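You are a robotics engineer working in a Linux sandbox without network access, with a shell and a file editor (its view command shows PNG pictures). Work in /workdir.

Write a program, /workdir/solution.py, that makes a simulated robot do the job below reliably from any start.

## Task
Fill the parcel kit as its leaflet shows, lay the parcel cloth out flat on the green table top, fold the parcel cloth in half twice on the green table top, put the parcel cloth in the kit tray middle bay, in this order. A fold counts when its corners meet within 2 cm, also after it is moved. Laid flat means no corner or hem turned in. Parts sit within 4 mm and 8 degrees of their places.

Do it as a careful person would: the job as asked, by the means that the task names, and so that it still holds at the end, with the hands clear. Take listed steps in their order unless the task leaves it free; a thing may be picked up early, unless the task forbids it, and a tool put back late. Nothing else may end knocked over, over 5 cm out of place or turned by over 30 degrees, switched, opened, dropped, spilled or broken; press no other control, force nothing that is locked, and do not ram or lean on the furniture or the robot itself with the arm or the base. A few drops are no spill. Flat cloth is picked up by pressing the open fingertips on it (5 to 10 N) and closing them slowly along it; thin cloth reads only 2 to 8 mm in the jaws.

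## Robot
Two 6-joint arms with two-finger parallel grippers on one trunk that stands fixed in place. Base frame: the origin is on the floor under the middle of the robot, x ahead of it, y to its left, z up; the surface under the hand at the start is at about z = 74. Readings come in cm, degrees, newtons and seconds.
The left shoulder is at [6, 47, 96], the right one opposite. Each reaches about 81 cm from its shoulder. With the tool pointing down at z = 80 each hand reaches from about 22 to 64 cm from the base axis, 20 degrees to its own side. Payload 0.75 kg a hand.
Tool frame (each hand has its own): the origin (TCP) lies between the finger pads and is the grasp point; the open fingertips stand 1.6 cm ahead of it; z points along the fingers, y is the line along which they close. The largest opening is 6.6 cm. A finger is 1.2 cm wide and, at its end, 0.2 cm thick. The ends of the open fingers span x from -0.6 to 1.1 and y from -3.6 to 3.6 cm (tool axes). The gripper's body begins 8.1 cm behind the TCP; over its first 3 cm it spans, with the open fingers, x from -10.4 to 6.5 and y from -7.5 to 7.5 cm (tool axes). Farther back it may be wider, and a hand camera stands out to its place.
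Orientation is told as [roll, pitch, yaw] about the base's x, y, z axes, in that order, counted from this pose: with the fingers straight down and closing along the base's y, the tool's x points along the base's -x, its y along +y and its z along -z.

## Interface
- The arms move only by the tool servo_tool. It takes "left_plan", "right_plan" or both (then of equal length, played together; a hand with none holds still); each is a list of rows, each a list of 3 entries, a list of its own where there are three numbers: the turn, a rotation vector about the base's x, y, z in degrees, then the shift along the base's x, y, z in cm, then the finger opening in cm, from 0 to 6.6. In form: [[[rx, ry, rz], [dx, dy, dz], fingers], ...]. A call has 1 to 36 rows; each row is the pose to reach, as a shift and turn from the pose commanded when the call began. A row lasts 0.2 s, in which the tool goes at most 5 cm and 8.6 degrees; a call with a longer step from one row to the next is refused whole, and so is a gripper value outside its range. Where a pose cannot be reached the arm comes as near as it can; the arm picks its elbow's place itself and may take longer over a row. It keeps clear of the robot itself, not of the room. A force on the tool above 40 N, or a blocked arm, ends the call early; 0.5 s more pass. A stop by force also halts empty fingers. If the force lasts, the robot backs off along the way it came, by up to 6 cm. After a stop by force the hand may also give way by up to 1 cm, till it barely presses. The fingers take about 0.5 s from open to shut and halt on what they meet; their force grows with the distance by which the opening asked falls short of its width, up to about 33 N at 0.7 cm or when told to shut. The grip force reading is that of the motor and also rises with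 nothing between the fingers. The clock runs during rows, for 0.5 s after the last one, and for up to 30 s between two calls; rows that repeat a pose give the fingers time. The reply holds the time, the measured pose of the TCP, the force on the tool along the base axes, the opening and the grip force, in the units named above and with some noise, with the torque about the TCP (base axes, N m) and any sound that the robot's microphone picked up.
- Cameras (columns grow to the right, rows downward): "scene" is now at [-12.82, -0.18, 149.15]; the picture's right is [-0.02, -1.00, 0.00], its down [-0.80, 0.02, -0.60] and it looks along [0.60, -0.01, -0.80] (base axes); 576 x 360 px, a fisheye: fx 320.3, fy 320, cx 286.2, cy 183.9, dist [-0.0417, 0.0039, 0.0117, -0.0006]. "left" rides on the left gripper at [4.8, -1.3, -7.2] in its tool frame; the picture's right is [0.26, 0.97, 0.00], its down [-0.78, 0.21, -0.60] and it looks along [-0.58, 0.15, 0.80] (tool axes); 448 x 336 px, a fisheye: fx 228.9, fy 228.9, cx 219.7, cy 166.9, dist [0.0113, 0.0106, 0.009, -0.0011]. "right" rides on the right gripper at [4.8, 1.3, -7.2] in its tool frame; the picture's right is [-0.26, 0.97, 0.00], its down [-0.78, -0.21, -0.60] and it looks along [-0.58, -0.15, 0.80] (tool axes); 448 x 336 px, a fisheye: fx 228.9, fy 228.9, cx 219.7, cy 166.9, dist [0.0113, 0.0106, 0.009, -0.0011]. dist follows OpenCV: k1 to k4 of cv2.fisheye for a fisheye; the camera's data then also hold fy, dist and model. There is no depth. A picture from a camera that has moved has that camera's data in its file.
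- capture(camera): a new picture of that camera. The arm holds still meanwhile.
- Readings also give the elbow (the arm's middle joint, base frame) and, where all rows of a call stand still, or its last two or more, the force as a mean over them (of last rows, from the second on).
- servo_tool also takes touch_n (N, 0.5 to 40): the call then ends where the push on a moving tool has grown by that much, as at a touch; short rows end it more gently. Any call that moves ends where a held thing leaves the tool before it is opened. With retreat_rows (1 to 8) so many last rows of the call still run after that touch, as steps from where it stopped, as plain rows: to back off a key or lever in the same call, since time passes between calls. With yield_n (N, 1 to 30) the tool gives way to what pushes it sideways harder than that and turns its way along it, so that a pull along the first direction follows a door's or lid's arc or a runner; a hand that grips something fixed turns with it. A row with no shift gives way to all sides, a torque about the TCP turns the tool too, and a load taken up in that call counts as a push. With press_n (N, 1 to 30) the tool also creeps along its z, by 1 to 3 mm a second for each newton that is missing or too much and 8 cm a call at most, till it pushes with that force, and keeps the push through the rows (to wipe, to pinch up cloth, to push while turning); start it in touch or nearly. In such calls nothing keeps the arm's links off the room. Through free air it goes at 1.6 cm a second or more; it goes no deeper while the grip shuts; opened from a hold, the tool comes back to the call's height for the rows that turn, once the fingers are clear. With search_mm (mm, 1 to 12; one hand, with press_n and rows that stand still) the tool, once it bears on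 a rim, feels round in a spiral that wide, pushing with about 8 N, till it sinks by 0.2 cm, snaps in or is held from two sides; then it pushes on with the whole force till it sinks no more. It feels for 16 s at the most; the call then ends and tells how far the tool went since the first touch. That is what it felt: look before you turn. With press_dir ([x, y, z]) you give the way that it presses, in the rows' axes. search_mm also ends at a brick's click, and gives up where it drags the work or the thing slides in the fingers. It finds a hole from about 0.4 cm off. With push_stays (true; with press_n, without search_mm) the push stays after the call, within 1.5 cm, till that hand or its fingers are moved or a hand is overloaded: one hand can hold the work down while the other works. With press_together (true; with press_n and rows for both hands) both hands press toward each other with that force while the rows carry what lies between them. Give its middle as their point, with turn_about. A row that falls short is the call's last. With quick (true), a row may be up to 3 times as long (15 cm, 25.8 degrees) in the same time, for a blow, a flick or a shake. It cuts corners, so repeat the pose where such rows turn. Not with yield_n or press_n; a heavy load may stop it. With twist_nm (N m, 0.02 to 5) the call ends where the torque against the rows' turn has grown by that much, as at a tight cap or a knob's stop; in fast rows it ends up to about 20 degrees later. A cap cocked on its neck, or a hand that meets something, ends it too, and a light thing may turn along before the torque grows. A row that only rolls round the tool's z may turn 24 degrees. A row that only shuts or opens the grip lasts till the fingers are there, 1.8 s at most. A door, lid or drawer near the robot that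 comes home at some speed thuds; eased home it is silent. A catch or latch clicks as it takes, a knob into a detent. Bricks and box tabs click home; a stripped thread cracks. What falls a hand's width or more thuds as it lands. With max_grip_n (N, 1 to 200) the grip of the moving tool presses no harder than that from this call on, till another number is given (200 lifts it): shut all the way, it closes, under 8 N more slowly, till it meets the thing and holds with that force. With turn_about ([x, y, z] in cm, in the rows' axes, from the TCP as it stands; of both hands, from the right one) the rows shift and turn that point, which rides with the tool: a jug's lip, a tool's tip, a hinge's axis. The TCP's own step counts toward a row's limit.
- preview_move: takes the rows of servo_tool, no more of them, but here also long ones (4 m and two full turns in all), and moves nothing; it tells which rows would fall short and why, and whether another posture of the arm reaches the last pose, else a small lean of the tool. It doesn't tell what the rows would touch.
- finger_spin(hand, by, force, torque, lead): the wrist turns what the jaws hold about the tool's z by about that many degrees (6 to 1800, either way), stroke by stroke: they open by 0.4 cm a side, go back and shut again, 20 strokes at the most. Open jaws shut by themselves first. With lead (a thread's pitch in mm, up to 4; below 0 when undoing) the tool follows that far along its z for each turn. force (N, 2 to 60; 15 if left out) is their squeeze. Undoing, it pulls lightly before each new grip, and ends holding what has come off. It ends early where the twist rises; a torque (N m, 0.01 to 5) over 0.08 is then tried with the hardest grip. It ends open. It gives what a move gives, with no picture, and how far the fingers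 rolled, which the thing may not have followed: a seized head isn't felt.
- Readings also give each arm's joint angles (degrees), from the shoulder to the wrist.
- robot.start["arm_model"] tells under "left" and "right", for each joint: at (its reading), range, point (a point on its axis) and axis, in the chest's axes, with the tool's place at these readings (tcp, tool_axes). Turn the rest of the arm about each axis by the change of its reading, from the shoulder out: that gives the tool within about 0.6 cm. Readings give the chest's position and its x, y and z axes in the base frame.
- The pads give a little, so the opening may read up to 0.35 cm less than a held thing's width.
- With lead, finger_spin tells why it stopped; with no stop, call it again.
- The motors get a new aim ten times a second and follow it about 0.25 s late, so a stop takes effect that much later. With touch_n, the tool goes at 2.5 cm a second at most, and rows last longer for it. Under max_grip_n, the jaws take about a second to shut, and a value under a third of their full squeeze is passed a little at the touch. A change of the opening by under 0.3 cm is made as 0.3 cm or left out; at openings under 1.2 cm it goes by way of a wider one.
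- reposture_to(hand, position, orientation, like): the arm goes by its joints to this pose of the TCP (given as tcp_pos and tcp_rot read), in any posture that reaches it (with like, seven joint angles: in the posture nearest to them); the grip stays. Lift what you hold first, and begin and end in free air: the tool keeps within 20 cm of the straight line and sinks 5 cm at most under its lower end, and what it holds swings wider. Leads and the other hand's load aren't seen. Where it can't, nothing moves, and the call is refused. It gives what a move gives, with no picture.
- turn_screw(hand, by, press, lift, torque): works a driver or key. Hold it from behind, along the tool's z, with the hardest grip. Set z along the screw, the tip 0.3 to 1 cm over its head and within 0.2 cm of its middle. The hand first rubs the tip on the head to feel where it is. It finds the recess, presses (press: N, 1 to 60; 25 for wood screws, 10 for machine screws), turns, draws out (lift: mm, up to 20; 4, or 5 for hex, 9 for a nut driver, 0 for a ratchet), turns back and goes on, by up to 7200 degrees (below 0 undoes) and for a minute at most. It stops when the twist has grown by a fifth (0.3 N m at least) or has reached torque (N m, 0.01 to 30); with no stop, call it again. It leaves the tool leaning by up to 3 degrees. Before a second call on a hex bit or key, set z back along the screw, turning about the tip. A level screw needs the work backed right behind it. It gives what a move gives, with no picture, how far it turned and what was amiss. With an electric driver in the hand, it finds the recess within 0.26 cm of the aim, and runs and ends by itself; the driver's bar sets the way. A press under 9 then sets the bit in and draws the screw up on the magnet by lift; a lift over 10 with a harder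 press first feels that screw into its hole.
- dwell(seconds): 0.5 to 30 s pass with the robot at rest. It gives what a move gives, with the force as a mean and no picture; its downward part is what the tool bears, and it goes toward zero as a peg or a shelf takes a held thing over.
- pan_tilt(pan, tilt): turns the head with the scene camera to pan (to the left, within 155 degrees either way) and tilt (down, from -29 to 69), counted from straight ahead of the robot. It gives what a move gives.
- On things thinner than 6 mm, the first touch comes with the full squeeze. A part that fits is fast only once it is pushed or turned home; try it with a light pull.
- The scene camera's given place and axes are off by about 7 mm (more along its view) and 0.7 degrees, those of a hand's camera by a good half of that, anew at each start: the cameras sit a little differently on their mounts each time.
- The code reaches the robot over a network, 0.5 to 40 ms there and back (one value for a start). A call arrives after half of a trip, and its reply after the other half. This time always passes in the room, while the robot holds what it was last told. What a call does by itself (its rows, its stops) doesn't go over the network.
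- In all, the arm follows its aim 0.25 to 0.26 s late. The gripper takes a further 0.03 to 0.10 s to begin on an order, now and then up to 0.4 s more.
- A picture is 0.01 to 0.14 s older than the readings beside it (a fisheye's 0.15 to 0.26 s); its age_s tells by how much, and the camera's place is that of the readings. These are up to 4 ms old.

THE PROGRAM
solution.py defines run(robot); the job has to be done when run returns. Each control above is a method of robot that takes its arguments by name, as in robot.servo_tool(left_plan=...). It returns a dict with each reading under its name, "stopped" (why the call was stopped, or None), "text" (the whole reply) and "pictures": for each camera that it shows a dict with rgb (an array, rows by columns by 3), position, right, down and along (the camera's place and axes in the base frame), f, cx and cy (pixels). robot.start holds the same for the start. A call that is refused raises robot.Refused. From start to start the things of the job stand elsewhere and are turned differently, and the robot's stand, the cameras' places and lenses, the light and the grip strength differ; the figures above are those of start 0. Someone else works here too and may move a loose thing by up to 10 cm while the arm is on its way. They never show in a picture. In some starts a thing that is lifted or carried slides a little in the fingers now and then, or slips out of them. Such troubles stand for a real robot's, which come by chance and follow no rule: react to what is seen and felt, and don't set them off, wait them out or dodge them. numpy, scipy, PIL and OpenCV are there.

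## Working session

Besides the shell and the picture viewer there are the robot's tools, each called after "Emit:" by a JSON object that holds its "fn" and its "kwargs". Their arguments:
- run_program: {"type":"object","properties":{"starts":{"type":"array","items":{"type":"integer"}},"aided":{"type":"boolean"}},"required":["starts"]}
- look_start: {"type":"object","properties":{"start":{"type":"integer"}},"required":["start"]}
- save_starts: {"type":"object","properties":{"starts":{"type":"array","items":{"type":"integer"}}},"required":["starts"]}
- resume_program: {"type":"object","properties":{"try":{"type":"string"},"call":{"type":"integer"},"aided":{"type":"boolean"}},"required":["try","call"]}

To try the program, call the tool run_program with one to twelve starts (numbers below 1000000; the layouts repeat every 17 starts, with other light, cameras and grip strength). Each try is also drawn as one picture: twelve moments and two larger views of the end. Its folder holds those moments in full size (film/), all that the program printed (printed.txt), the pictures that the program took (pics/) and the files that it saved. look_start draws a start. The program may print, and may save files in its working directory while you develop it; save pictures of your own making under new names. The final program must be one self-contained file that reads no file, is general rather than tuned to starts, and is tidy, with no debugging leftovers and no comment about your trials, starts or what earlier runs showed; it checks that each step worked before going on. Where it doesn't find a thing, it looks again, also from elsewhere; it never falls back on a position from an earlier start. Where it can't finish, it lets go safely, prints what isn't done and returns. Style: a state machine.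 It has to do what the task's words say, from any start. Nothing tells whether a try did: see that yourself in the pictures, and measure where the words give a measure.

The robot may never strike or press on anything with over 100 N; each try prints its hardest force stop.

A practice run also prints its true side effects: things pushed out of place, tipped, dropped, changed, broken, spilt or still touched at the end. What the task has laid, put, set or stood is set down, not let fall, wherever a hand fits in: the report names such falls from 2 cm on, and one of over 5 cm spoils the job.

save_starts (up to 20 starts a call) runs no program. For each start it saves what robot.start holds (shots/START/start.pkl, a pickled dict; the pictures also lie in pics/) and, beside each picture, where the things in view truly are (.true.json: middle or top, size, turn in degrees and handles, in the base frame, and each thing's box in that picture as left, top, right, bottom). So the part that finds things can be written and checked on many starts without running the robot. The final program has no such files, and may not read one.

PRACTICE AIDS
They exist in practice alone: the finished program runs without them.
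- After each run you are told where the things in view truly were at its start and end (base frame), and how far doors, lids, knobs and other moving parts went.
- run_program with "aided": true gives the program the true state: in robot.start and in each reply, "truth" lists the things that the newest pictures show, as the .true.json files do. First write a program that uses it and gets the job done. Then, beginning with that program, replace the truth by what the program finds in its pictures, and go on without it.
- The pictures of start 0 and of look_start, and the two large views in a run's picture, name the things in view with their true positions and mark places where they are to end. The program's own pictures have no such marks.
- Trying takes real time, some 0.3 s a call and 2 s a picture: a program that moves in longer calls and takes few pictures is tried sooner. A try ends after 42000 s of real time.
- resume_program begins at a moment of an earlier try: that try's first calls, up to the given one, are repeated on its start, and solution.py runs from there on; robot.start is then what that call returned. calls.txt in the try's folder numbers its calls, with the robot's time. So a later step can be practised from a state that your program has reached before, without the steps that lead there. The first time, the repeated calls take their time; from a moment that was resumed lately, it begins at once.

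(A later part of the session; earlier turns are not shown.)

```bash
cd /workdir; sed -n 1,300p src/f_kit.py
```

```text
# ---------------------------------------------------------------- filling the kit

class Slot:
    """A place for a shape in a host, whose top is the rim of that place."""

    def __init__(self, shape, host, place):
        self.shape, self.host, self.place, self.thing = shape, host, place, None
        self.spins = np.arange(0, 360, 180 if isinstance(shape, Block) else 90 if shape.sides == 4 else 15)

    @property
    def T(self):
        return self.host.T @ pose(self.place)


def wide(shape):
    return min(OPEN, shape.width + 2.2)


def holds(arm, shape):
    return -shape.give < arm.width - shape.width < 0.35


def grasps(shape, T):
    """Tool poses that hold a shape lying or standing at T, their costs, and a label for how it sits in the hand."""
    if isinstance(shape, Block):
        along, yaw, pitch = mesh(np.arange(-8, 9, 2), (0, 180), (-40, -25, -12, 0, 12, 25, 35)).T
        poses = pose(along[:, None] * X, tool(yaw, pitch))
        poses[:, 2, 3] = (-1.1 if T[2, 3] > shape.top + 0.2 else -1.7) - lowest_tip(poses)
        return T @ poses, np.abs(along) / 3 + np.abs(pitch - 5) / 40, np.arange(len(poses))
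    if T[2, 2] > 0.9:
        yaws = heading(T[:, 0]) + np.arange(0, 360, 90 if shape.sides == 4 else 15)
        yaw, pitch = mesh(yaws, (-75, -60, -52, -45, -37, -30, -15, 0, 15, 30, 45)).T
        poses = pose(apply(T, shape.grip * Z), tool(yaw, pitch)) @ pose((-0.2, 0, -0.3))
        return poses, (pitch / 30) ** 2 + 0.3 * (pitch < 0) + 2.5 * (pitch > 20), pitch
    height, yaw, pitch, roll = mesh((shape.grip - 0.7, shape.length / 2 + 0.5), heading(T[:, 2]) + np.array([0, 180]),
                                    (-60, -45, -35, -20, 0, 20, 35), (0, -12, 12, -24, 24)).T
    poses = pose(apply(T, height[:, None] * Z), tool(yaw, 0, roll) @ turn(1, pitch)) @ pose((-0.2, 0, -0.7))
    surface = T[2, 3] - shape.profile[0, 1]
    sunk = np.maximum(0, surface + 0.25 - lowest_tip(poses, 0.8 * wide(shape)))
    poses[:, :3, 3] += sunk[:, None] * (Z + np.tan(np.radians(roll))[:, None] * -turn(2, yaw)[..., 1])
    costs = np.abs(pitch) / 90 + (shape.grip - height) / 8 + (roll / 12) ** 2
    return poses, costs, 1000 * height + yaw + pitch / 1000


def gripped(shape, held):
    """The pose in the hand once the fingers have squared it up."""
    axis = held[:3, 0 if isinstance(shape, Block) else 2]
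    R = swing(axis, unit(axis * (1, 0, 1))) @ held[:3, :3]
    if isinstance(shape, Block):
        R = swing(R[:, 1], np.sign(R[1, 1]) * Y) @ R
    elif shape.sides == 4:
        R = R @ turn(2, wrap(heading(R[1]), 90))
    return pose(pos(held) * (1, 0, 1), R)


def carried(shape, before, after):
    """The level move that takes a shape from one pose to the other, or None if it is a large one."""
    if abs(before[2, 2] - after[2, 2]) > 0.3 or abs(before[2, 3] - after[2, 3]) > 0.6:
        return None
    if isinstance(shape, Block):
        centre, spin = np.zeros(3), wrap(heading(after[:, 0]) - heading(before[:, 0]), 180)
    elif before[2, 2] < 0.9:
        centre = shape.length / 2 * Z
        spin = wrap(heading(after[:, 2]) - heading(before[:, 2]), 180 if shape.reversible else 360)
    else:
        centre, spin = np.zeros(3), wrap(heading(after[:, 0]) - heading(before[:, 0]), 90) * (shape.sides == 4)
    a, b = apply(before, centre), apply(after, centre)
    return pose(b, turn(2, spin)) @ pose(-a) if norm(b - a) < 1.5 and abs(spin) < 20 else None


class Kit:
    """Takes the blocks and parts and seats them, in the leaflet's order."""

    def __init__(self, rig, finder):
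        self.rig, self.finder = rig, finder
        self.shunned = []
        self.slots = [Slot(shape, finder.tray, (0, side * TRAY.SIDE_BAY, TRAY.FLOOR + 4))
                      for shape, side in ((BLACK, 1), (PINK, -1))]
        for shape, block, holes in ((REEL, finder.black, (0, 3)), (BOTTLE, finder.black, (1, 2)),
                                    (CANDLE, finder.pink, (0, 4)), (WAX, finder.pink, (1, 3)), (SEAL, finder.pink, (2,))):
            self.slots += [Slot(shape, block, (block.shape.holes[k][0], 0, -4)) for k in holes]

    @property
    def slot(self):
        return next((slot for slot in self.slots if not slot.thing), None)

    # ------------------------------------------------------------ planning

    def picks(self, arm, thing):
        """The best (cost, tool pose, pose in the hand) for each way to hold the thing, cheapest first."""
        shape, best = thing.shape, {}
        variants = [thing.T]
        if not thing.standing and shape.reversible:
            variants.append(thing.T @ pose(shape.length * Z, turn(0, 180)))
        for k, T in enumerate(variants):
            poses, costs, labels = grasps(shape, T)
            costs = costs + self.rig.effort(arm, poses, backed(poses, 7), wide(shape), [thing])
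            for n in np.argsort(costs)[:np.isfinite(costs).sum()]:
                if (k, labels[n]) not in best:
                    best[k, labels[n]] = costs[n], poses[n], gripped(shape, inv(poses[n]) @ T)
        return sorted(best.values(), key=lambda entry: entry[0])

    def seat_pose(self, held, spins):
        poses = self.slot.T @ pose(R=turn(2, spins)) @ inv(held)
        poses[..., 2, 3] += np.maximum(0.05, self.slot.host.T[2, 3] + 0.25 - lowest_tip(poses))
        return poses

    def seating(self, helds):
        """For each pose in the right hand, the cost and the spin of the best way to seat it."""
        slot = self.slot
        poses = self.seat_pose(np.array(helds)[:, None], slot.spins).reshape(-1, 4, 4)
        costs = self.rig.effort(self.rig.right, poses, shifted(poses, 7 * Z), min(OPEN, slot.shape.width + 1.0),
                            [slot.host, self.finder.tray])
        costs = (costs + 20 * (poses[:, 2, 2] > -0.75)).reshape(len(helds), -1)
        return costs.min(1), slot.spins[costs.argmin(1)]

    def free_spots(self, thing):
        """Spots on the table for a thing, their costs and the room around them, best first."""
        finder = self.finder
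        spots = mesh(np.arange(24, 58, 1.5), np.arange(-45, 45, 1.5))
        others = [t for t in self.rig.things if t.T is not None and t is not thing]
        room = np.min([t.distance(on_table(spots, 1.0)) - 1.5 * (t is finder.cloth) for t in others]
                      + [norm(spots - spot) - 2 for spot in self.shunned]
                      + [TRAY.beside(finder.tray.T, spots), spots[:, 0] - finder.front + 3], 0)
        reach = norm(spots - self.rig.right.shoulder[:2])
        costs = (np.maximum(0, reach - 55) / 4 + 3 * (reach > 68) + np.maximum(0, 7 - room) ** 2 / 8
                 + np.maximum(0, 29 - spots[:, 0]) / 6 + norm(spots - thing.middle[:2]) / 100)
        if thing.shape is not self.slot.shape:
            costs += 5 * (norm(spots - thing.middle[:2]) < 10)
        order = np.argsort(np.where(room > 2.8, costs, np.inf))[:(room > 2.8).sum()]
        return spots[order], costs[order], room[order]

    def staging(self, arm, thing, held, free):
        """The cost and the thing's pose for the best free spot from which the right hand can take it."""
        shape, (spots, costs, room) = thing.shape, free
        postures = [(0, 2.8, pose(4 * Z))] if isinstance(shape, Block) else [
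            (0, 2.8, np.eye(4)), (8, 6.5, shifted(shape.lying((0, 0), 0), -TABLE * Z))]
        for extra, need, posture in postures:
            grasp = posture @ inv(held)
            if grasp[2, 2] > -0.2 or lowest_tip(grasp) < -0.4:
                continue
            roomy = np.flatnonzero(room > need)
            for batch in (roomy[:12], roomy[12:80:2], roomy[80::4]):
                index, spins = mesh(batch, np.arange(0, 360, 15)).T
                places = pose(on_table(spots[index]), turn(2, spins))
                able = np.flatnonzero(arm.ik(places @ grasp)[1] > 4)
                if isinstance(shape, Block):
                    able = able[self.finder.vacant(apply(places[able] @ posture, shape.skin)[..., :2], thing)]
                able = able[::1 + len(able) // 150]
                poses = places[able] @ grasp
                total = costs[index[able]] + self.rig.effort(arm, poses, backed(poses, 7), wide(shape), [thing])
                if np.isfinite(total).any():
                    return extra + total.min(), places[able[total.argmin()]] @ posture
        return np.inf, None

    def handover(self, block, left_ways):
        """The best (cost, left way, block's pose in the air, pose in the right hand) for passing a block on."""
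        left, right = self.rig.arms
        poses, costs, _ = grasps(block.shape, np.eye(4))
        costs = costs + self.seating(inv(poses))[0]
        x, y, z, yaw = mesh((33, 29, 38), (0, -5, 5), (93, 97), np.arange(0, 360, 22.5)).T
        stages = pose(np.c_[x, y, z], turn(2, yaw))
        takers = [(costs[k], poses[k], right.hand(poses[k]), right.ik(stages @ poses[k])[1] > 1)
                  for k in np.argsort(costs)[:np.isfinite(costs).sum()]]
        givers = [(way, left.hand(inv(way[2])), left.ik(stages @ inv(way[2]))[1] > 1) for way in left_ways]
        pairs = sorted(itertools.product(givers, takers), key=lambda pair: pair[0][0][0] + pair[1][0])
        for (way, left_hand, left_able), (cost, taking, right_hand, right_able) in pairs:
            giving, near = inv(way[2]), stages[left_able & right_able]
            if not len(near) or norm(pos(giving) - pos(taking)) < 5 or apart(left_hand, right_hand) < 2.5:
                continue
            efforts = sum(self.rig.effort(arm, near @ T, backed(near @ T, 8), OPEN, [block])
                          for arm, T in ((left, giving), (right, taking)))
            for k in np.argsort(efforts)[:4]:
                if np.isfinite(efforts[k]) and apart(left.balls(near[k] @ giving, OPEN),
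                                                     right.balls(near[k] @ taking, OPEN)) > 2.2:
                    return way[0] + cost + efforts[k], way, near[k], inv(taking)
        return np.inf, None, None, None

    def plan(self, thing):
        """The cheapest (cost, arm, tool pose, next state) with which to take a thing."""
        left, right = self.rig.arms
        wanted = thing.shape is self.slot.shape
        detour = 4 * thing.standing + 6 * thing.handled
        ways = {right: self.picks(right, thing)}
        plans = [(np.inf, None, None, None)]
        if wanted and thing.standing and ways[right]:
            extras = self.seating([held for _, _, held in ways[right]])[0]
            plans += [(cost + extra, right, T, "seat") for (cost, T, _), extra in zip(ways[right], extras)]
        best = min(plans, key=lambda p: p[0])
        if best[0] < max(detour, 1):
            return best
        ways[left] = self.picks(left, thing)
        if wanted and isinstance(thing.shape, Block):
            cost, way, _, _ = self.handover(thing, ways[left])
            if cost + 2 < best[0]:
                best = (cost + 2, left, way[1], "pass on")
            detour += 20
        free = self.free_spots(thing)
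        for cost, T, held, arm in sorted((way + (arm,) for arm in ways for way in ways[arm]), key=lambda w: w[0])[:40]:
            if cost + detour + 0.5 < best[0]:
                total = cost + detour + self.staging(arm, thing, held, free)[0]
                best = min(best, (total, arm, T, "set down"), key=lambda p: p[0])
        return best

    def options(self):
        """The things for the next slot, then the same after a closer look, then those that stand in their way."""
        rig, finder = self.rig, self.finder
        loose = [t for t in finder.loose([finder.black, finder.pink] + finder.parts) if t.T is not None]
        wanted = sorted((t for t in loose if t.shape is self.slot.shape),
                        key=lambda t: norm(t.middle - rig.right.shoulder) + 30 * (not t.standing))
        if not wanted:
            raise Retry(f"no {self.slot.shape.name} is in sight")
        yield from wanted
        for thing in wanted:
            arm = min(rig.arms, key=lambda arm: norm(arm.shoulder - thing.middle))
            goal = rig.viewpoint(arm, thing.middle, 24, pitches=(-15, 0, -30, 15, -45))
            if goal is not None:
                rig.park(rig.other(arm))
                arm.grip = OPEN
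                rig.go(arm, goal)
                self.spot(arm, thing)
                yield thing
        yield from sorted((t for t in loose if t not in wanted), key=lambda t: t.distance(wanted[0].middle))[:3]

    def choose(self):
        """The thing to take next, and its plan."""
        for thing in self.options():
            plan = self.plan(thing)
            log('plan', thing.shape.name, thing.T, plan[0], plan[1] and plan[1].name, plan[2:])  # DBG
            if plan[1]:
                return thing, plan
        raise Retry(f"no hand can get at the {self.slot.shape.name}")

    # ------------------------------------------------------------ taking

    def spot(self, arm, thing):
        """Measures with this hand's camera where a thing on the table is now."""
        finder, view = self.finder, self.rig.picture(arm)
        before = thing.T  # DBG
        if not (finder.track(thing, [view]) if isinstance(thing.shape, Part) else finder.find_block(thing, view)):
            snap('lost', view, [(thing.shape, before)])  # DBG
            finder.lose(thing)
            raise Retry(f"the {thing.shape.name} is not where it was")
        log('spot', thing.shape.name, thing.T, pos(thing.T) - pos(before), dbg.truth(thing)); snap('spot', view, [(thing.shape, thing.T)])  # DBG
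        finder.refresh(view)

    def take(self):
        """Picks up the next thing; tells what is to be done with it."""
        rig = self.rig
        thing, (_, arm, grasp, errand) = self.choose()
        shape = thing.shape
        rig.park(rig.other(arm))
        arm.grip = wide(shape)
        rig.go(arm, backed(grasp, 7))
        for _ in range(3):
            before = thing.T
            self.spot(arm, thing)
            change = carried(shape, before, thing.T)
            if change is None:
                return "take"
            grasp = change @ grasp
            if norm(apply(change, thing.middle) - thing.middle) < 0.6:
                break
        if not np.isfinite(self.rig.effort(arm, grasp[None], backed(grasp, 4)[None], wide(shape), [thing])[0]):
            return "take"
        rig.slide(arm, backed(grasp, 4), grasp, step=2.0)
        self.grip(arm, thing)
        rig.slide(arm, shifted(arm.tcp, 5 * Z), step=2.0)
        self.inspect(arm)
        return errand

    def grip(self, arm, thing):
        self.rig.fingers({arm: 0}, thing.shape.squeeze)
        log('grip', thing.shape.name, arm.width, thing.shape.width, arm.force)  # DBG
        if not holds(arm, thing.shape):
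            width = arm.width
            self.let_go(arm, wide(thing.shape))
            if isinstance(thing.shape, Part):
                self.finder.lose(thing)
            raise Retry(f"the fingers shut to {width} cm, not on the {thing.shape.name}")
        T = thing.T
        if not thing.standing and thing.shape.reversible and apply(inv(T), pos(arm.tcp))[2] < thing.shape.length / 2:
            T = T @ pose(thing.shape.length * Z, turn(0, 180))
        arm.load = thing
        arm.held = arm.taken = gripped(thing.shape, inv(arm.tcp) @ T)

    def let_go(self, arm, opening, away=7):
        self.rig.fingers({arm: opening})
        arm.load = None
        self.rig.slide(arm, backed(arm.tcp, away), step=2.0)

    @staticmethod
    def block_in_hand(arm, view, jolted):
        """The best fit of the held block, and whether it shows that the block has slid."""
        shape, tcp = arm.load.shape.squashed(arm.width), arm.tcp
        starts = [tcp @ pose((x, 0, z), turn(1, tilt)) @ arm.taken
                  for x, z, tilt in ((0, 0, 0), (0, 0.6, 0), (0, 0, 6), (0, 0, -6), (0.7, 0, 0), (-0.7, 0, 0))]
        firm = Fit([view], shape, starts[0], (1, 1, 1, 0.2, 0.1, 0.1), (5, 3, 2), tcp, 1.0)
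        loose = max((Fit([view], shape, start, (2, 4, 1.5, 0.5, 0.15, 0.4), (8, 5, 3, 2), tcp) for start in starts),
                    key=lambda fit: fit.count)
```

```bash
cd /workdir; sed -n 300,560p src/f_kit.py
```

```text
                    key=lambda fit: fit.count)
        log('inspect', shape.name, [(f.count, round(f.quality, 2), (pos(f.T) - pos(starts[0])) @ tcp[:3, :3], rotvec(f.T[:3, :3] @ starts[0][:3, :3].T) @ tcp[:3, :3]) for f in (firm, loose)])  # DBG
        return (loose, True) if loose.quality > max(0.35, firm.quality + (0 if jolted else 0.075)) else (firm, False)

    @staticmethod
    def part_in_hand(arm, view):
        """The best fit of the held part, and whether it shows that the part has slid."""
        shape, tcp = arm.load.shape, arm.tcp
        T, middle, spin = tcp @ arm.taken, shape.length / 2 * Z, 3 if shape.sides == 4 else 0.01
        frame = pose(pos(tcp), np.array([np.cross(tcp[:3, 1], T[:3, 2]), tcp[:3, 1], T[:3, 2]]).T)
        x, z, tilt = mesh(np.linspace(-1.2, 1.2, 9), np.linspace(-3, 2, 15), np.linspace(-36, 36, 19)).T
        poses = tcp @ pose(np.c_[x, 0 * x, z], turn(1, tilt)) @ arm.taken
        scores = shape.rate([view], poses) - 0.02 * (np.abs(x) + np.abs(z) + np.abs(tilt) / 15)
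        starts = [T]
        for _ in range(4):
            k = scores.argmax()
            starts.append(poses[k])
            scores[(np.abs(z - z[k]) < 0.8) & (np.abs(tilt - tilt[k]) < 9)] = -np.inf

        def value(fit):
            change = norm(apply(fit.T, middle) - apply(T, middle)) + norm(rotvec(fit.T[:3, :3] @ T[:3, :3].T)) / 10
            return fit.quality + 0.3 * shape.rate([view], fit.T[None])[0] - 0.03 * change

        firm = Fit([view], shape, T, (0.7, 1.0, spin, 0.12, 0.1, 0.03), (7, 4, 2), frame)
        loose = max((Fit([view], shape, start, (0.7, 4, spin, 0.25, 0.1, 0.5), (8, 5, 3, 2), frame) for start in starts),
                    key=value)
        log('inspect', shape.name, [(f.count, round(f.quality, 2), value(f), (pos(f.T) - pos(T)) @ tcp[:3, :3], rotvec(f.T[:3, :3] @ T[:3, :3].T) @ tcp[:3, :3]) for f in (firm, loose)])  # DBG
        return (loose, True) if loose.quality > 0.33 and value(loose) > value(firm) + 0.25 else (firm, False)

    def inspect(self, arm, jolted=False):
        """Measures how the load sits in the fingers; gives the view, with the load hidden."""
        thing, tcp = arm.load, arm.tcp
        if not holds(arm, thing.shape):
            raise Retry(f"the {thing.shape.name} has left the fingers")
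        view = self.rig.picture(arm)
        T = tcp @ arm.taken  # DBG
        fit, slid = self.block_in_hand(arm, view, jolted) if isinstance(thing.shape, Block) else self.part_in_hand(arm, view)
        if slid:
            arm.taken = inv(tcp) @ fit.T
        arm.held = inv(tcp) @ fit.T if fit.quality > 0.25 else arm.taken
        arm.verified, thing.T = fit.quality > 0.33, tcp @ arm.held
        log('   held', slid, dbg.truth(thing))  # DBG
        snap('inspect', view, [(thing.shape, T), (thing.shape, thing.T)]); keep('inspect%04d' % dbg.STATE['n'], (view.rgb, view.lens, view.frame, view.hidden, view.reference, tcp, T, thing.shape.name, arm.width))  # DBG
        view.hide(apply(thing.T, thing.shape.skin), 5)
        return view

    # ------------------------------------------------------------ passing on

    def pass_block(self):
        rig, (left, right) = self.rig, self.rig.arms
        block = left.load
        _, _, stage, held = self.handover(block, [(0, None, left.held)])
        if stage is None:
            raise Retry("the hands cannot meet on the block")
        rig.go(left, stage @ inv(left.held))
        self.inspect(left)
        right.grip = OPEN
        rig.go(right, backed(block.T @ inv(held), 7))
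        view = rig.picture(right)
        fit = Fit([view], block.shape.squashed(left.width), block.T, (1, 1, 1, 0.3, 0.3, 0.2), (8, 5, 3, 2), trust=1.0)
        log('pass', fit.count, fit.quality, block.T, fit.T); snap('pass', view, [(block.shape.squashed(left.width), fit.T)])  # DBG
        if not holds(left, block.shape):
            raise Retry(f"the {block.shape.name} has left the fingers")
        block.T = fit.T if fit.quality > 0.35 else block.T
        grasp = block.T @ inv(held)
        rig.slide(right, backed(grasp, 3), grasp, step=1.5)
        self.grip(right, block)
        self.let_go(left, OPEN, 8)
        rig.park(left)

    def set_down(self, arm):
        rig, thing = self.rig, arm.load
        _, target = self.staging(arm, thing, arm.held, self.free_spots(thing))
        if target is None:
            raise Retry(f"no free spot for the {thing.shape.name}")
        rig.go(arm, shifted(target @ inv(arm.held), 3 * Z))
        view = self.inspect(arm)
        ground = on_table(around(Thing(thing.shape, target).middle, 2.4, 0.4))
        cloth = sample(view.share("cloth", "white", "tinted"), view.pixel(ground))[view.sees(ground)] > 0.5
        log('ground', cloth.sum(), len(cloth))  # DBG
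        if cloth.sum() > 0.3 * len(cloth) + 5:
            self.shunned.append(ground.mean(0)[:2])
            raise Retry(f"the spot for the {thing.shape.name} is not bare")
        goal = target @ inv(arm.held)
        goal = shifted(goal, max(0, TABLE + 0.1 - lowest_tip(goal)) * Z)
        rig.slide(arm, shifted(goal, 1.0 * Z), step=2.0)
        rig.slide(arm, goal, step=0.6, free=False)
        log('set down', target, pos(arm.tcp) - pos(goal), arm.force, goal)  # DBG
        thing.T = target
        thing.handled += thing.standing
        self.let_go(arm, wide(thing.shape))

    def abandon(self, arm):
        """Gets rid of the load: on a free spot, or else straight down on whatever is below."""
        try:
            self.set_down(arm)
        except Retry:
            if arm.load:
                drop = apply(arm.tcp @ arm.held, arm.load.shape.skin)[:, 2].min() - TABLE
                self.rig.follow({arm: self.rig.way(arm, [shifted(arm.tcp, -drop * Z)], 1.0)}, free=False, touch_n=6)
                self.let_go(arm, wide(arm.load.shape))

    # ------------------------------------------------------------ seating

    def sight_host(self, arm):
        """Measures the load, and the place of what it goes into; tells whether that was found at rest."""
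        host = self.slot.host
        view = self.inspect(arm)
        view.floor = host.T[2, 3] - 0.5
        for other in self.rig.things:
            if other.placed and isinstance(other.shape, Part):
                view.hide(apply(other.T, other.shape.skin * (1.15, 1.15, 1)), 2)
        fit = Fit([view], host.shape, host.T, (0.3, 0.3, 0.7, 0.2, 0.2, 0.08), (6, 4, 2))
        log('host', fit.count, fit.quality, pos(fit.T) - pos(host.T), rotvec(fit.T[:3, :3] @ host.T[:3, :3].T), dbg.truth(host)); snap('host', view, [(host.shape, fit.T)])  # DBG
        if fit.quality < 0.3:
            fit = self.finder.find_slab(host, view, 3, (0.3, 0.3, 1.5, 0.5, 0.5, 0.08), least=0.3)
        if not fit:
            raise Retry(f"the {host.shape.name} is not where it was")
        moved = norm(pos(fit.T)[:2] - pos(host.T)[:2])
        self.finder.lay(host, fit.T)
        return moved < 0.7

    def over(self, arm, spin, height):
        """The tool pose with the load's lowest point so high above the rim."""
        T = self.seat_pose(arm.held, spin)
        return shifted(T, (self.slot.host.T[2, 3] + height - apply(T @ arm.held, self.slot.shape.skin)[:, 2].min()) * Z)

    def vantage(self, arm, view, T):
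        """A tool pose near T at which the load and the fingers, as this view has them, hide little of the tray's rim."""
        tray, view = self.finder.tray, copy.copy(view)
        points, along, _ = TRAY.edges(tray.T, view.eye)
        crosswise = np.abs(along @ tray.T[:3, 1]) > 0.7
        shifts = mesh((0, -4, 4), (0, -4, 4, -7, 7), (0, 3, 6))
        poses = shifted(T, shifts)
        costs = norm(shifts) / 25 + self.rig.effort(arm, poses, poses, arm.width, [])
        gaps = np.min([self.rig.clearance(arm, shifted(poses, -share * shifts * (1, 1, 0)), loaded=True)
                       for share in (0, 0.33, 0.66)], 0)
        costs += 10 * np.maximum(0, 1.5 - gaps)
        for k, own in enumerate(poses):
            view.frame = own @ arm.mount
            seen = view.sees(points) & (norm(points - pos(self.slot.T)) < 22)
            costs[k] += 8 / (1 + seen[crosswise].sum()) + 15 / (1 + seen[~crosswise].sum())
        log('vantage', shifts[costs.argmin()], costs.min(), costs[0])  # DBG
        return poses[costs.argmin()]

    def sink_in(self, arm, spin):
        """Lowers a part straight into its hole; tells whether it went in. A stop on the rim tells where its foot is."""
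        self.rig.slide(arm, self.over(arm, spin, 0.45), step=1.5)
        self.rig.settle(arm, self.over(arm, spin, 0.45), pos(arm.held))
        if all(self.lower(arm, self.over(arm, spin, -depth)) for depth in (0.7, 1.5, 2.4)):
            return self.lower(arm, self.seat_pose(arm.held, spin), 0.8)
        depth = (self.over(arm, spin, 0) - arm.tcp)[2, 3]
        if not -0.3 < depth < 0.55:
            arm.taken = arm.held = arm.held @ pose((depth - 0.15) * Z)
        return False

    def tip_in(self, arm, spin, slack):
        """Lowers one end of a block into its bay and against the end wall, then the other.

        Tells whether it went down freely, and both ends are then less than the slack above the rim.
        """
        rig, home = self.rig, self.slot.T @ pose(R=turn(2, spin))

        def tipped(end, past, height, tilt):
            edge = pose((end * arm.load.shape.half[0], 0, -4))
            return home @ edge @ pose((end * past, 0, height - TRAY.FLOOR), turn(1, end * tilt)) @ inv(arm.held @ edge)

        end = max((1, -1), key=lambda e: arm.ik(tipped(e, -0.7, -1.2, 6))[1])
        level = self.over(arm, spin, 0)
        level[2, 3] = arm.tcp[2, 3]
        rig.slide(arm, level, tipped(end, -0.7, 2.0, 6), tipped(end, -0.7, 0.6, 6), step=1.5)
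        rig.settle(arm, tipped(end, -0.7, 0.6, 6), pos(arm.held), 0.12)
        if not self.lower(arm, tipped(end, -0.7, -1.2, 6)):
            return False
        rig.slide(arm, tipped(end, 0.35, -1.2, 6), tipped(end, 0.35, -1.2, 0), step=0.45, free=False)
        down = self.lower(arm, shifted(self.seat_pose(arm.held, spin), 0.15 * end * home[:3, 0]), 0.42)
        self.inspect(arm, jolted=not down)
        feet = apply(arm.load.T, mesh((-1, 1), [0], [-2]) * arm.load.shape.half)
        log('feet', feet[:, 2] - self.slot.host.T[2, 3])  # DBG
        return down and feet[:, 2].max() < self.slot.host.T[2, 3] + slack

    def seat(self):
        rig, arm, slot = self.rig, self.rig.right, self.slot
        thing, block = arm.load, isinstance(slot.shape, Block)
        view = self.inspect(arm) if block else None
        (cost,), (spin,) = self.seating([arm.held])
        if not np.isfinite(cost):
            raise Retry(f"the {slot.shape.name} sits badly in the hand")
        for attempt in range(4):
            above = self.over(arm, spin, 3.0)
            if block:
                above = self.vantage(arm, view, above)
            if attempt:
                rig.slide(arm, shifted(arm.tcp, (above - arm.tcp)[2, 3] * Z), above, step=1.5)
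            else:
                rig.go(arm, above)
            steady = self.sight_host(arm)
            if attempt and not block and not arm.verified:
                raise Retry(f"the {slot.shape.name} is not seen well in the fingers")
            if steady and (self.tip_in(arm, spin, 0.3 * attempt - 0.2) if block else self.sink_in(arm, spin)):
                break
        else:
            raise Retry(f"the {slot.shape.name} does not go in")
        thing.T = slot.T @ pose(R=turn(2, spin))
        rig.fingers({arm: slot.shape.width + 1.0})
        arm.load = None
        if block:
            self.press(arm, thing)
        rig.slide(arm, shifted(arm.tcp, 6 * Z), step=2.0)
        if not self.shows(thing, rig.picture(arm)):
            if not block:
                self.finder.lose(thing)
            raise Retry(f"the {slot.shape.name} is not seen in its place")
        thing.placed, slot.thing = True, thing
        log('seated', slot.shape.name, dbg.truth(thing))  # DBG

    def lower(self, arm, goal, within=0.35):
        """Lowers the tool; tells whether it got there."""
        stopped = self.rig.follow({arm: self.rig.way(arm, [goal], 0.8)}, free=False)
        log('lower', pos(arm.tcp) - pos(goal), arm.force, arm.width)  # DBG
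        return not stopped and arm.tcp[2, 3] - goal[2, 3] < within

    def press(self, arm, block):
        """Pushes a block down with a fingertip on each side of its top."""
        touching = shifted(arm.tcp, (block.T[2, 3] - lowest_tip(arm.tcp)) * Z)
        self.rig.slide(arm, shifted(touching, 3 * Z), step=2.0)
        self.rig.fingers({arm: 4.0})
        self.lower(arm, shifted(touching, -0.3 * Z))

    def shows(self, thing, view):
        """Whether this view shows the thing in the next slot."""
        shape = thing.shape
        view.floor = self.slot.host.T[2, 3]
        if isinstance(shape, Block):
            found = self.finder.find_block(thing, view, 3)
            log('shows', found, thing.T, self.slot.T); snap('shows', view, [(shape, thing.T)])  # DBG
            return found and thing.T[2, 2] > 0.9995 and norm((pos(thing.T) - pos(self.slot.T)) * (1, 1, 3)) < 1.5
        value = shape.score(view, pos(thing.T)[None], thing.T[None, :3, 2])[0][0]
        log('shows', shape.name, value, Fit([view], shape, thing.T, (1, 1, 3, 0.15, 0.15, 0.1), (5, 3, 2)).quality); snap('shows', view, [(shape, thing.T)])  # DBG
        return value > 0.2

    def check_slot(self):
        """Looks whether a thing that was lost at the next slot sits in it after all."""
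        rig, slot, finder = self.rig, self.slot, self.finder
        thing = next((t for t in finder.loose(rig.things) if t.shape is slot.shape
                      and (t.T is None or isinstance(t.shape, Block))), None)
        last = None if thing is None else finder.trace if thing.T is None else pos(thing.T)
        if last is not None and norm((last - pos(slot.T))[:2]) < 3:
            for pitch in (0, 25):
                goal = rig.viewpoint(rig.right, pos(slot.T) + 4 * Z, 22, pitches=(pitch, pitch - 10))
                if goal is not None and not slot.thing:
                    rig.go(rig.right, goal)
                    thing.T = slot.T
                    if self.shows(thing, rig.picture(rig.right)):
                        thing.placed, slot.thing = True, thing
                    elif isinstance(thing.shape, Part):
                        thing.T = None
                    elif thing.T[2, 2] < 0.999:
                        return
```

```bash
cd /workdir/runs; grep -v -E "calib|^\[[0-9]+ [0-9]+\] (call|servo|go )" 026_start113/log.txt | awk -F'[][ ]' '$2>=300' | grep -E "STATE|plan|set down|spot|RETRY|seated" | cut -c1-210 | head -70
```

```text
[306 562] seated candle mine-true [-0.78  0.24 -0.2 ] true [24.9, -54.9, 78.6] yaw 90.0 tilt 0
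[306 562] STATE take CHECKPOINT 306 23.72 -55.05 561.80
[306 562] plan wax stick P(18.18 -12.32 74.80|x 3.6|z 0.240 0.971 0.000) 8.79 left (P(20.67 -5.69 76.64|x 92.0|z -0.461 -0.477 -0.748) set down)
[309 572] spot wax stick P(17.83 -13.80 74.80|x -100.5|z 0.243 0.970 -0.000) [-0.36 -1.48 -0.  ] mine-true [-0.88 -1.14  0.  ] true [19.8, -8.3, 74.8] yaw 168.0 tilt 90
[309 572] STATE take CHECKPOINT 309 24.37 -59.30 572.20
[309 572] plan wax stick P(17.83 -13.80 74.80|x -100.5|z 0.243 0.970 -0.000) inf None (None None)
[309 572] plan wax stick P(19.96 -1.04 74.79|x 78.9|z 0.301 0.953 0.000) 4.68 left (P(22.43 5.76 76.23|x -103.2|z -0.289 -0.267 -0.919) set down)
[311 580] spot wax stick P(20.30 -0.96 74.80|x 168.6|z 0.277 0.961 -0.000) [0.34 0.08 0.  ] mine-true [-0.25  0.27 -0.  ] true [21.8, 3.1, 74.8] yaw -106.0 tilt 90
[315 586] STATE set down CHECKPOINT 315 22.94 -59.31 585.90
[320 603] set down P(28.50 0.00 74.00|x -135.0|z 0.000 0.000 1.000) [0.01 0.04 0.07] [ 1.6 -1.8  0.9] P(29.03 0.37 81.74|x 47.7|z -0.621 -0.635 -0.459)
[322 606] did set down min 37.84
[322 606] STATE take CHECKPOINT 322 33.46 -59.33 605.70
[322 606] plan wax stick P(28.50 0.00 74.00|x -135.0|z 0.000 0.000 1.000) 0.13 right (P(28.64 0.14 81.80|x -135.0|z 0.000 0.000 -1.000) seat)
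[325 619] spot wax stick P(28.42 0.09 74.00|x -139.6|z -0.000 0.000 1.000) [-0.08  0.09 -0.  ] mine-true [-0.38  0.19 -0.  ] true [28.8, -0.1, 78.5] yaw -138.0 tilt 180
[329 626] STATE seat CHECKPOINT 329 24.06 0.86 625.50
[342 646] seated wax stick mine-true [-0.74  0.15  0.  ] true [38.8, -55.3, 78.9] yaw 179.0 tilt 180
[342 646] STATE take CHECKPOINT 342 24.00 -55.51 645.90
[342 646] plan wax stick P(17.83 -13.80 74.80|x -100.5|z 0.243 0.970 -0.000) inf None (None None)
[344 651] spot wax stick P(18.14 -12.49 74.80|x -16.5|z 0.245 0.970 -0.000) [0.31 1.32 0.  ] mine-true [-0.56  0.18  0.  ] true [19.8, -8.3, 74.8] yaw 168.0 tilt 90
[344 651] plan wax stick P(18.14 -12.49 74.80|x -16.5|z 0.245 0.970 -0.000) 8.72 left (P(20.66 -5.86 76.64|x 91.7|z -0.464 -0.475 -0.748) set down)
[347 663] spot wax stick P(17.86 -13.76 74.80|x 155.6|z 0.242 0.970 0.000) [-0.28 -1.27 -0.  ] mine-true [-0.86 -1.09  0.  ] true [19.8, -8.3, 74.8] yaw 168.0 tilt 90
[348 663] spot wax stick P(17.85 -13.73 74.80|x 173.2|z 0.242 0.970 -0.000) [-0.    0.02 -0.  ] mine-true [-0.86 -1.06 -0.  ] true [19.8, -8.3, 74.8] yaw 168.0 tilt 90
[348 663] STATE take CHECKPOINT 348 24.02 -59.35 663.20
[348 663] plan wax stick P(17.85 -13.73 74.80|x 173.2|z 0.242 0.970 -0.000) inf None (None None)
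[351 675] spot wax stick P(18.14 -12.50 74.80|x -36.2|z 0.239 0.971 -0.000) [0.28 1.23 0.  ] mine-true [-0.59  0.17  0.  ] true [19.8, -8.3, 74.8] yaw 168.0 tilt 90
[351 675] plan wax stick P(18.14 -12.50 74.80|x -36.2|z 0.239 0.971 -0.000) inf None (None None)
[351 675] plan parcel seal P(41.05 -20.16 74.01|x -0.0|z -0.000 0.000 1.000) 4.15 right (P(41.05 -19.96 80.91|x -90.0|z 0.000 0.000 -1.000) set down)
[353 678] spot parcel seal P(41.06 -20.22 74.00|x 0.0|z -0.000 -0.000 1.000) [ 0.   -0.06 -0.01] mine-true [-0.44  0.28 -0.  ] true [41.5, -20.5, 78.2] yaw -51.0 tilt 0
[357 684] STATE set down CHECKPOINT 357 23.98 -19.38 684.40
[361 690] set down P(30.00 -19.50 74.00|x 0.0|z 0.000 0.000 1.000) [-0.12 -0.06 -0.02] [-2.  -0.9  3.2] P(29.88 -19.41 80.93|x -89.8|z -0.004 0.019 -1.000)
[363 693] did set down min 43.59
[363 693] STATE take CHECKPOINT 363 23.95 -18.85 692.60
[363 693] plan wax stick P(18.14 -12.50 74.80|x -36.2|z 0.239 0.971 -0.000) inf None (None None)
[365 695] spot wax stick P(18.33 -12.43 74.80|x -109.8|z 0.210 0.978 -0.000) [ 0.19  0.06 -0.  ] mine-true [-0.53  0.27 -0.  ] true [19.8, -8.3, 74.8] yaw 168.0 tilt 90
[365 695] plan wax stick P(18.33 -12.43 74.80|x -109.8|z 0.210 0.978 -0.000) inf None (None None)
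[365 695] plan parcel seal P(30.00 -19.50 74.00|x 0.0|z 0.000 0.000 1.000) 10.23 right (P(29.95 -19.31 80.90|x -75.0|z 0.000 0.000 -1.000) set down)
[367 697] spot parcel seal P(29.79 -19.65 74.00|x -0.0|z -0.000 0.000 1.000) [-0.21 -0.15  0.  ] mine-true [-0.51  0.35  0.  ] true [30.3, -20.0, 78.2] yaw -51.0 tilt 0
[371 704] STATE set down CHECKPOINT 371 23.93 -19.03 703.50
[375 709] set down P(28.50 -9.00 74.00|x 0.0|z 0.000 0.000 1.000) [0.09 0.03 0.08] [-2.5 -3.   1.5] P(28.40 -9.13 80.68|x -74.8|z -0.012 0.013 -1.000)
[377 712] did set down min 44.75
[377 712] STATE take CHECKPOINT 377 23.92 -8.53 712.20
[377 712] plan wax stick P(18.33 -12.43 74.80|x -109.8|z 0.210 0.978 -0.000) inf None (None None)
[379 714] spot wax stick P(18.34 -12.45 74.80|x -111.3|z 0.213 0.977 -0.000) [ 0.01 -0.01 -0.  ] mine-true [-0.5   0.25 -0.  ] true [19.8, -8.3, 74.8] yaw 168.0 tilt 90
[379 714] plan wax stick P(18.34 -12.45 74.80|x -111.3|z 0.213 0.977 -0.000) inf None (None None)
[379 714] plan parcel seal P(28.50 -9.00 74.00|x 0.0|z 0.000 0.000 1.000) 16.18 right (P(28.40 -8.83 80.90|x -60.0|z 0.000 0.000 -1.000) set down)
[381 716] spot parcel seal P(28.58 -8.99 74.00|x 0.0|z -0.000 -0.000 1.000) [ 0.08  0.01 -0.  ] mine-true [-0.42  0.31 -0.  ] true [29.0, -9.3, 78.2] yaw -51.0 tilt 0
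[385 723] STATE set down CHECKPOINT 385 23.90 -8.27 722.90
[389 728] set down P(30.00 -19.50 74.00|x 0.0|z 0.000 0.000 1.000) [ 0.13 -0.03  0.06] [0.8 1.5 5.3] P(29.95 -19.66 80.70|x -60.1|z -0.005 0.010 -1.000)
[391 732] did set down min 45.88
[391 732] STATE take CHECKPOINT 391 23.90 -19.23 731.60
[391 732] plan wax stick P(18.34 -12.45 74.80|x -111.3|z 0.213 0.977 -0.000) inf None (None None)
[393 734] spot wax stick P(18.21 -12.47 74.80|x -34.9|z 0.248 0.969 -0.000) [-0.13 -0.02  0.  ] mine-true [-0.48  0.19  0.  ] true [19.8, -8.3, 74.8] yaw 168.0 tilt 90
[393 734] plan wax stick P(18.21 -12.47 74.80|x -34.9|z 0.248 0.969 -0.000) 8.34 left (P(20.75 -5.85 76.64|x 91.5|z -0.465 -0.473 -0.748) set down)
[396 746] spot wax stick P(17.84 -13.72 74.80|x -98.5|z 0.241 0.970 -0.000) [-0.37 -1.26 -0.  ] mine-true [-0.88 -1.06  0.  ] true [19.8, -8.3, 74.8] yaw 168.0 tilt 90
[397 746] spot wax stick P(17.83 -13.69 74.80|x -92.4|z 0.240 0.971 -0.000) [-0.01  0.04 -0.  ] mine-true [-0.89 -1.02 -0.  ] true [19.8, -8.3, 74.8] yaw 168.0 tilt 90
[397 746] STATE take CHECKPOINT 397 24.52 -59.39 745.70
[397 746] plan wax stick P(17.83 -13.69 74.80|x -92.4|z 0.240 0.971 -0.000) inf None (None None)
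[400 758] spot wax stick P(18.31 -12.49 74.80|x -179.9|z 0.209 0.978 -0.000) [ 0.48  1.2  -0.  ] mine-true [-0.55  0.21 -0.  ] true [19.8, -8.3, 74.8] yaw 168.0 tilt 90
[400 758] plan wax stick P(18.31 -12.49 74.80|x -179.9|z 0.209 0.978 -0.000) inf None (None None)
[400 758] plan parcel seal P(30.00 -19.50 74.00|x 0.0|z 0.000 0.000 1.000) 22.23 right (P(29.95 -19.31 80.90|x -75.0|z 0.000 0.000 -1.000) set down)
[402 760] spot parcel seal P(30.17 -19.63 74.00|x -0.0|z -0.000 -0.000 1.000) [ 0.17 -0.13  0.  ] mine-true [-0.53  0.27  0.  ] true [30.7, -19.9, 78.2] yaw -50.0 tilt 0
[406 766] STATE set down CHECKPOINT 406 23.93 -18.66 766.30
[410 772] set down P(28.50 -9.00 74.00|x 0.0|z 0.000 0.000 1.000) [0.18 0.05 0.09] [1.7 1.7 0.7] P(28.34 -8.89 81.05|x -75.1|z -0.005 0.019 -1.000)
[412 775] did set down min 48.04
[412 775] STATE take CHECKPOINT 412 23.88 -8.35 774.60
[412 775] plan wax stick P(18.31 -12.49 74.80|x -179.9|z 0.209 0.978 -0.000) inf None (None None)
[414 776] spot wax stick P(18.30 -12.48 74.80|x -84.8|z 0.226 0.974 -0.000) [-0.01  0.01 -0.  ] mine-true [-0.48  0.2  -0.  ] true [19.8, -8.3, 74.8] yaw 168.0 tilt 90
[414 776] plan wax stick P(18.30 -12.48 74.80|x -84.8|z 0.226 0.974 -0.000) inf None (None None)
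[414 776] plan parcel seal P(28.50 -9.00 74.00|x 0.0|z 0.000 0.000 1.000) 28.18 right (P(28.40 -8.83 80.90|x -60.0|z 0.000 0.000 -1.000) set down)
[416 779] spot parcel seal P(28.63 -8.98 74.00|x 0.0|z -0.000 -0.000 1.000) [ 0.13  0.02 -0.  ] mine-true [-0.47  0.32 -0.  ] true [29.1, -9.3, 78.2] yaw -50.0 tilt 0
```

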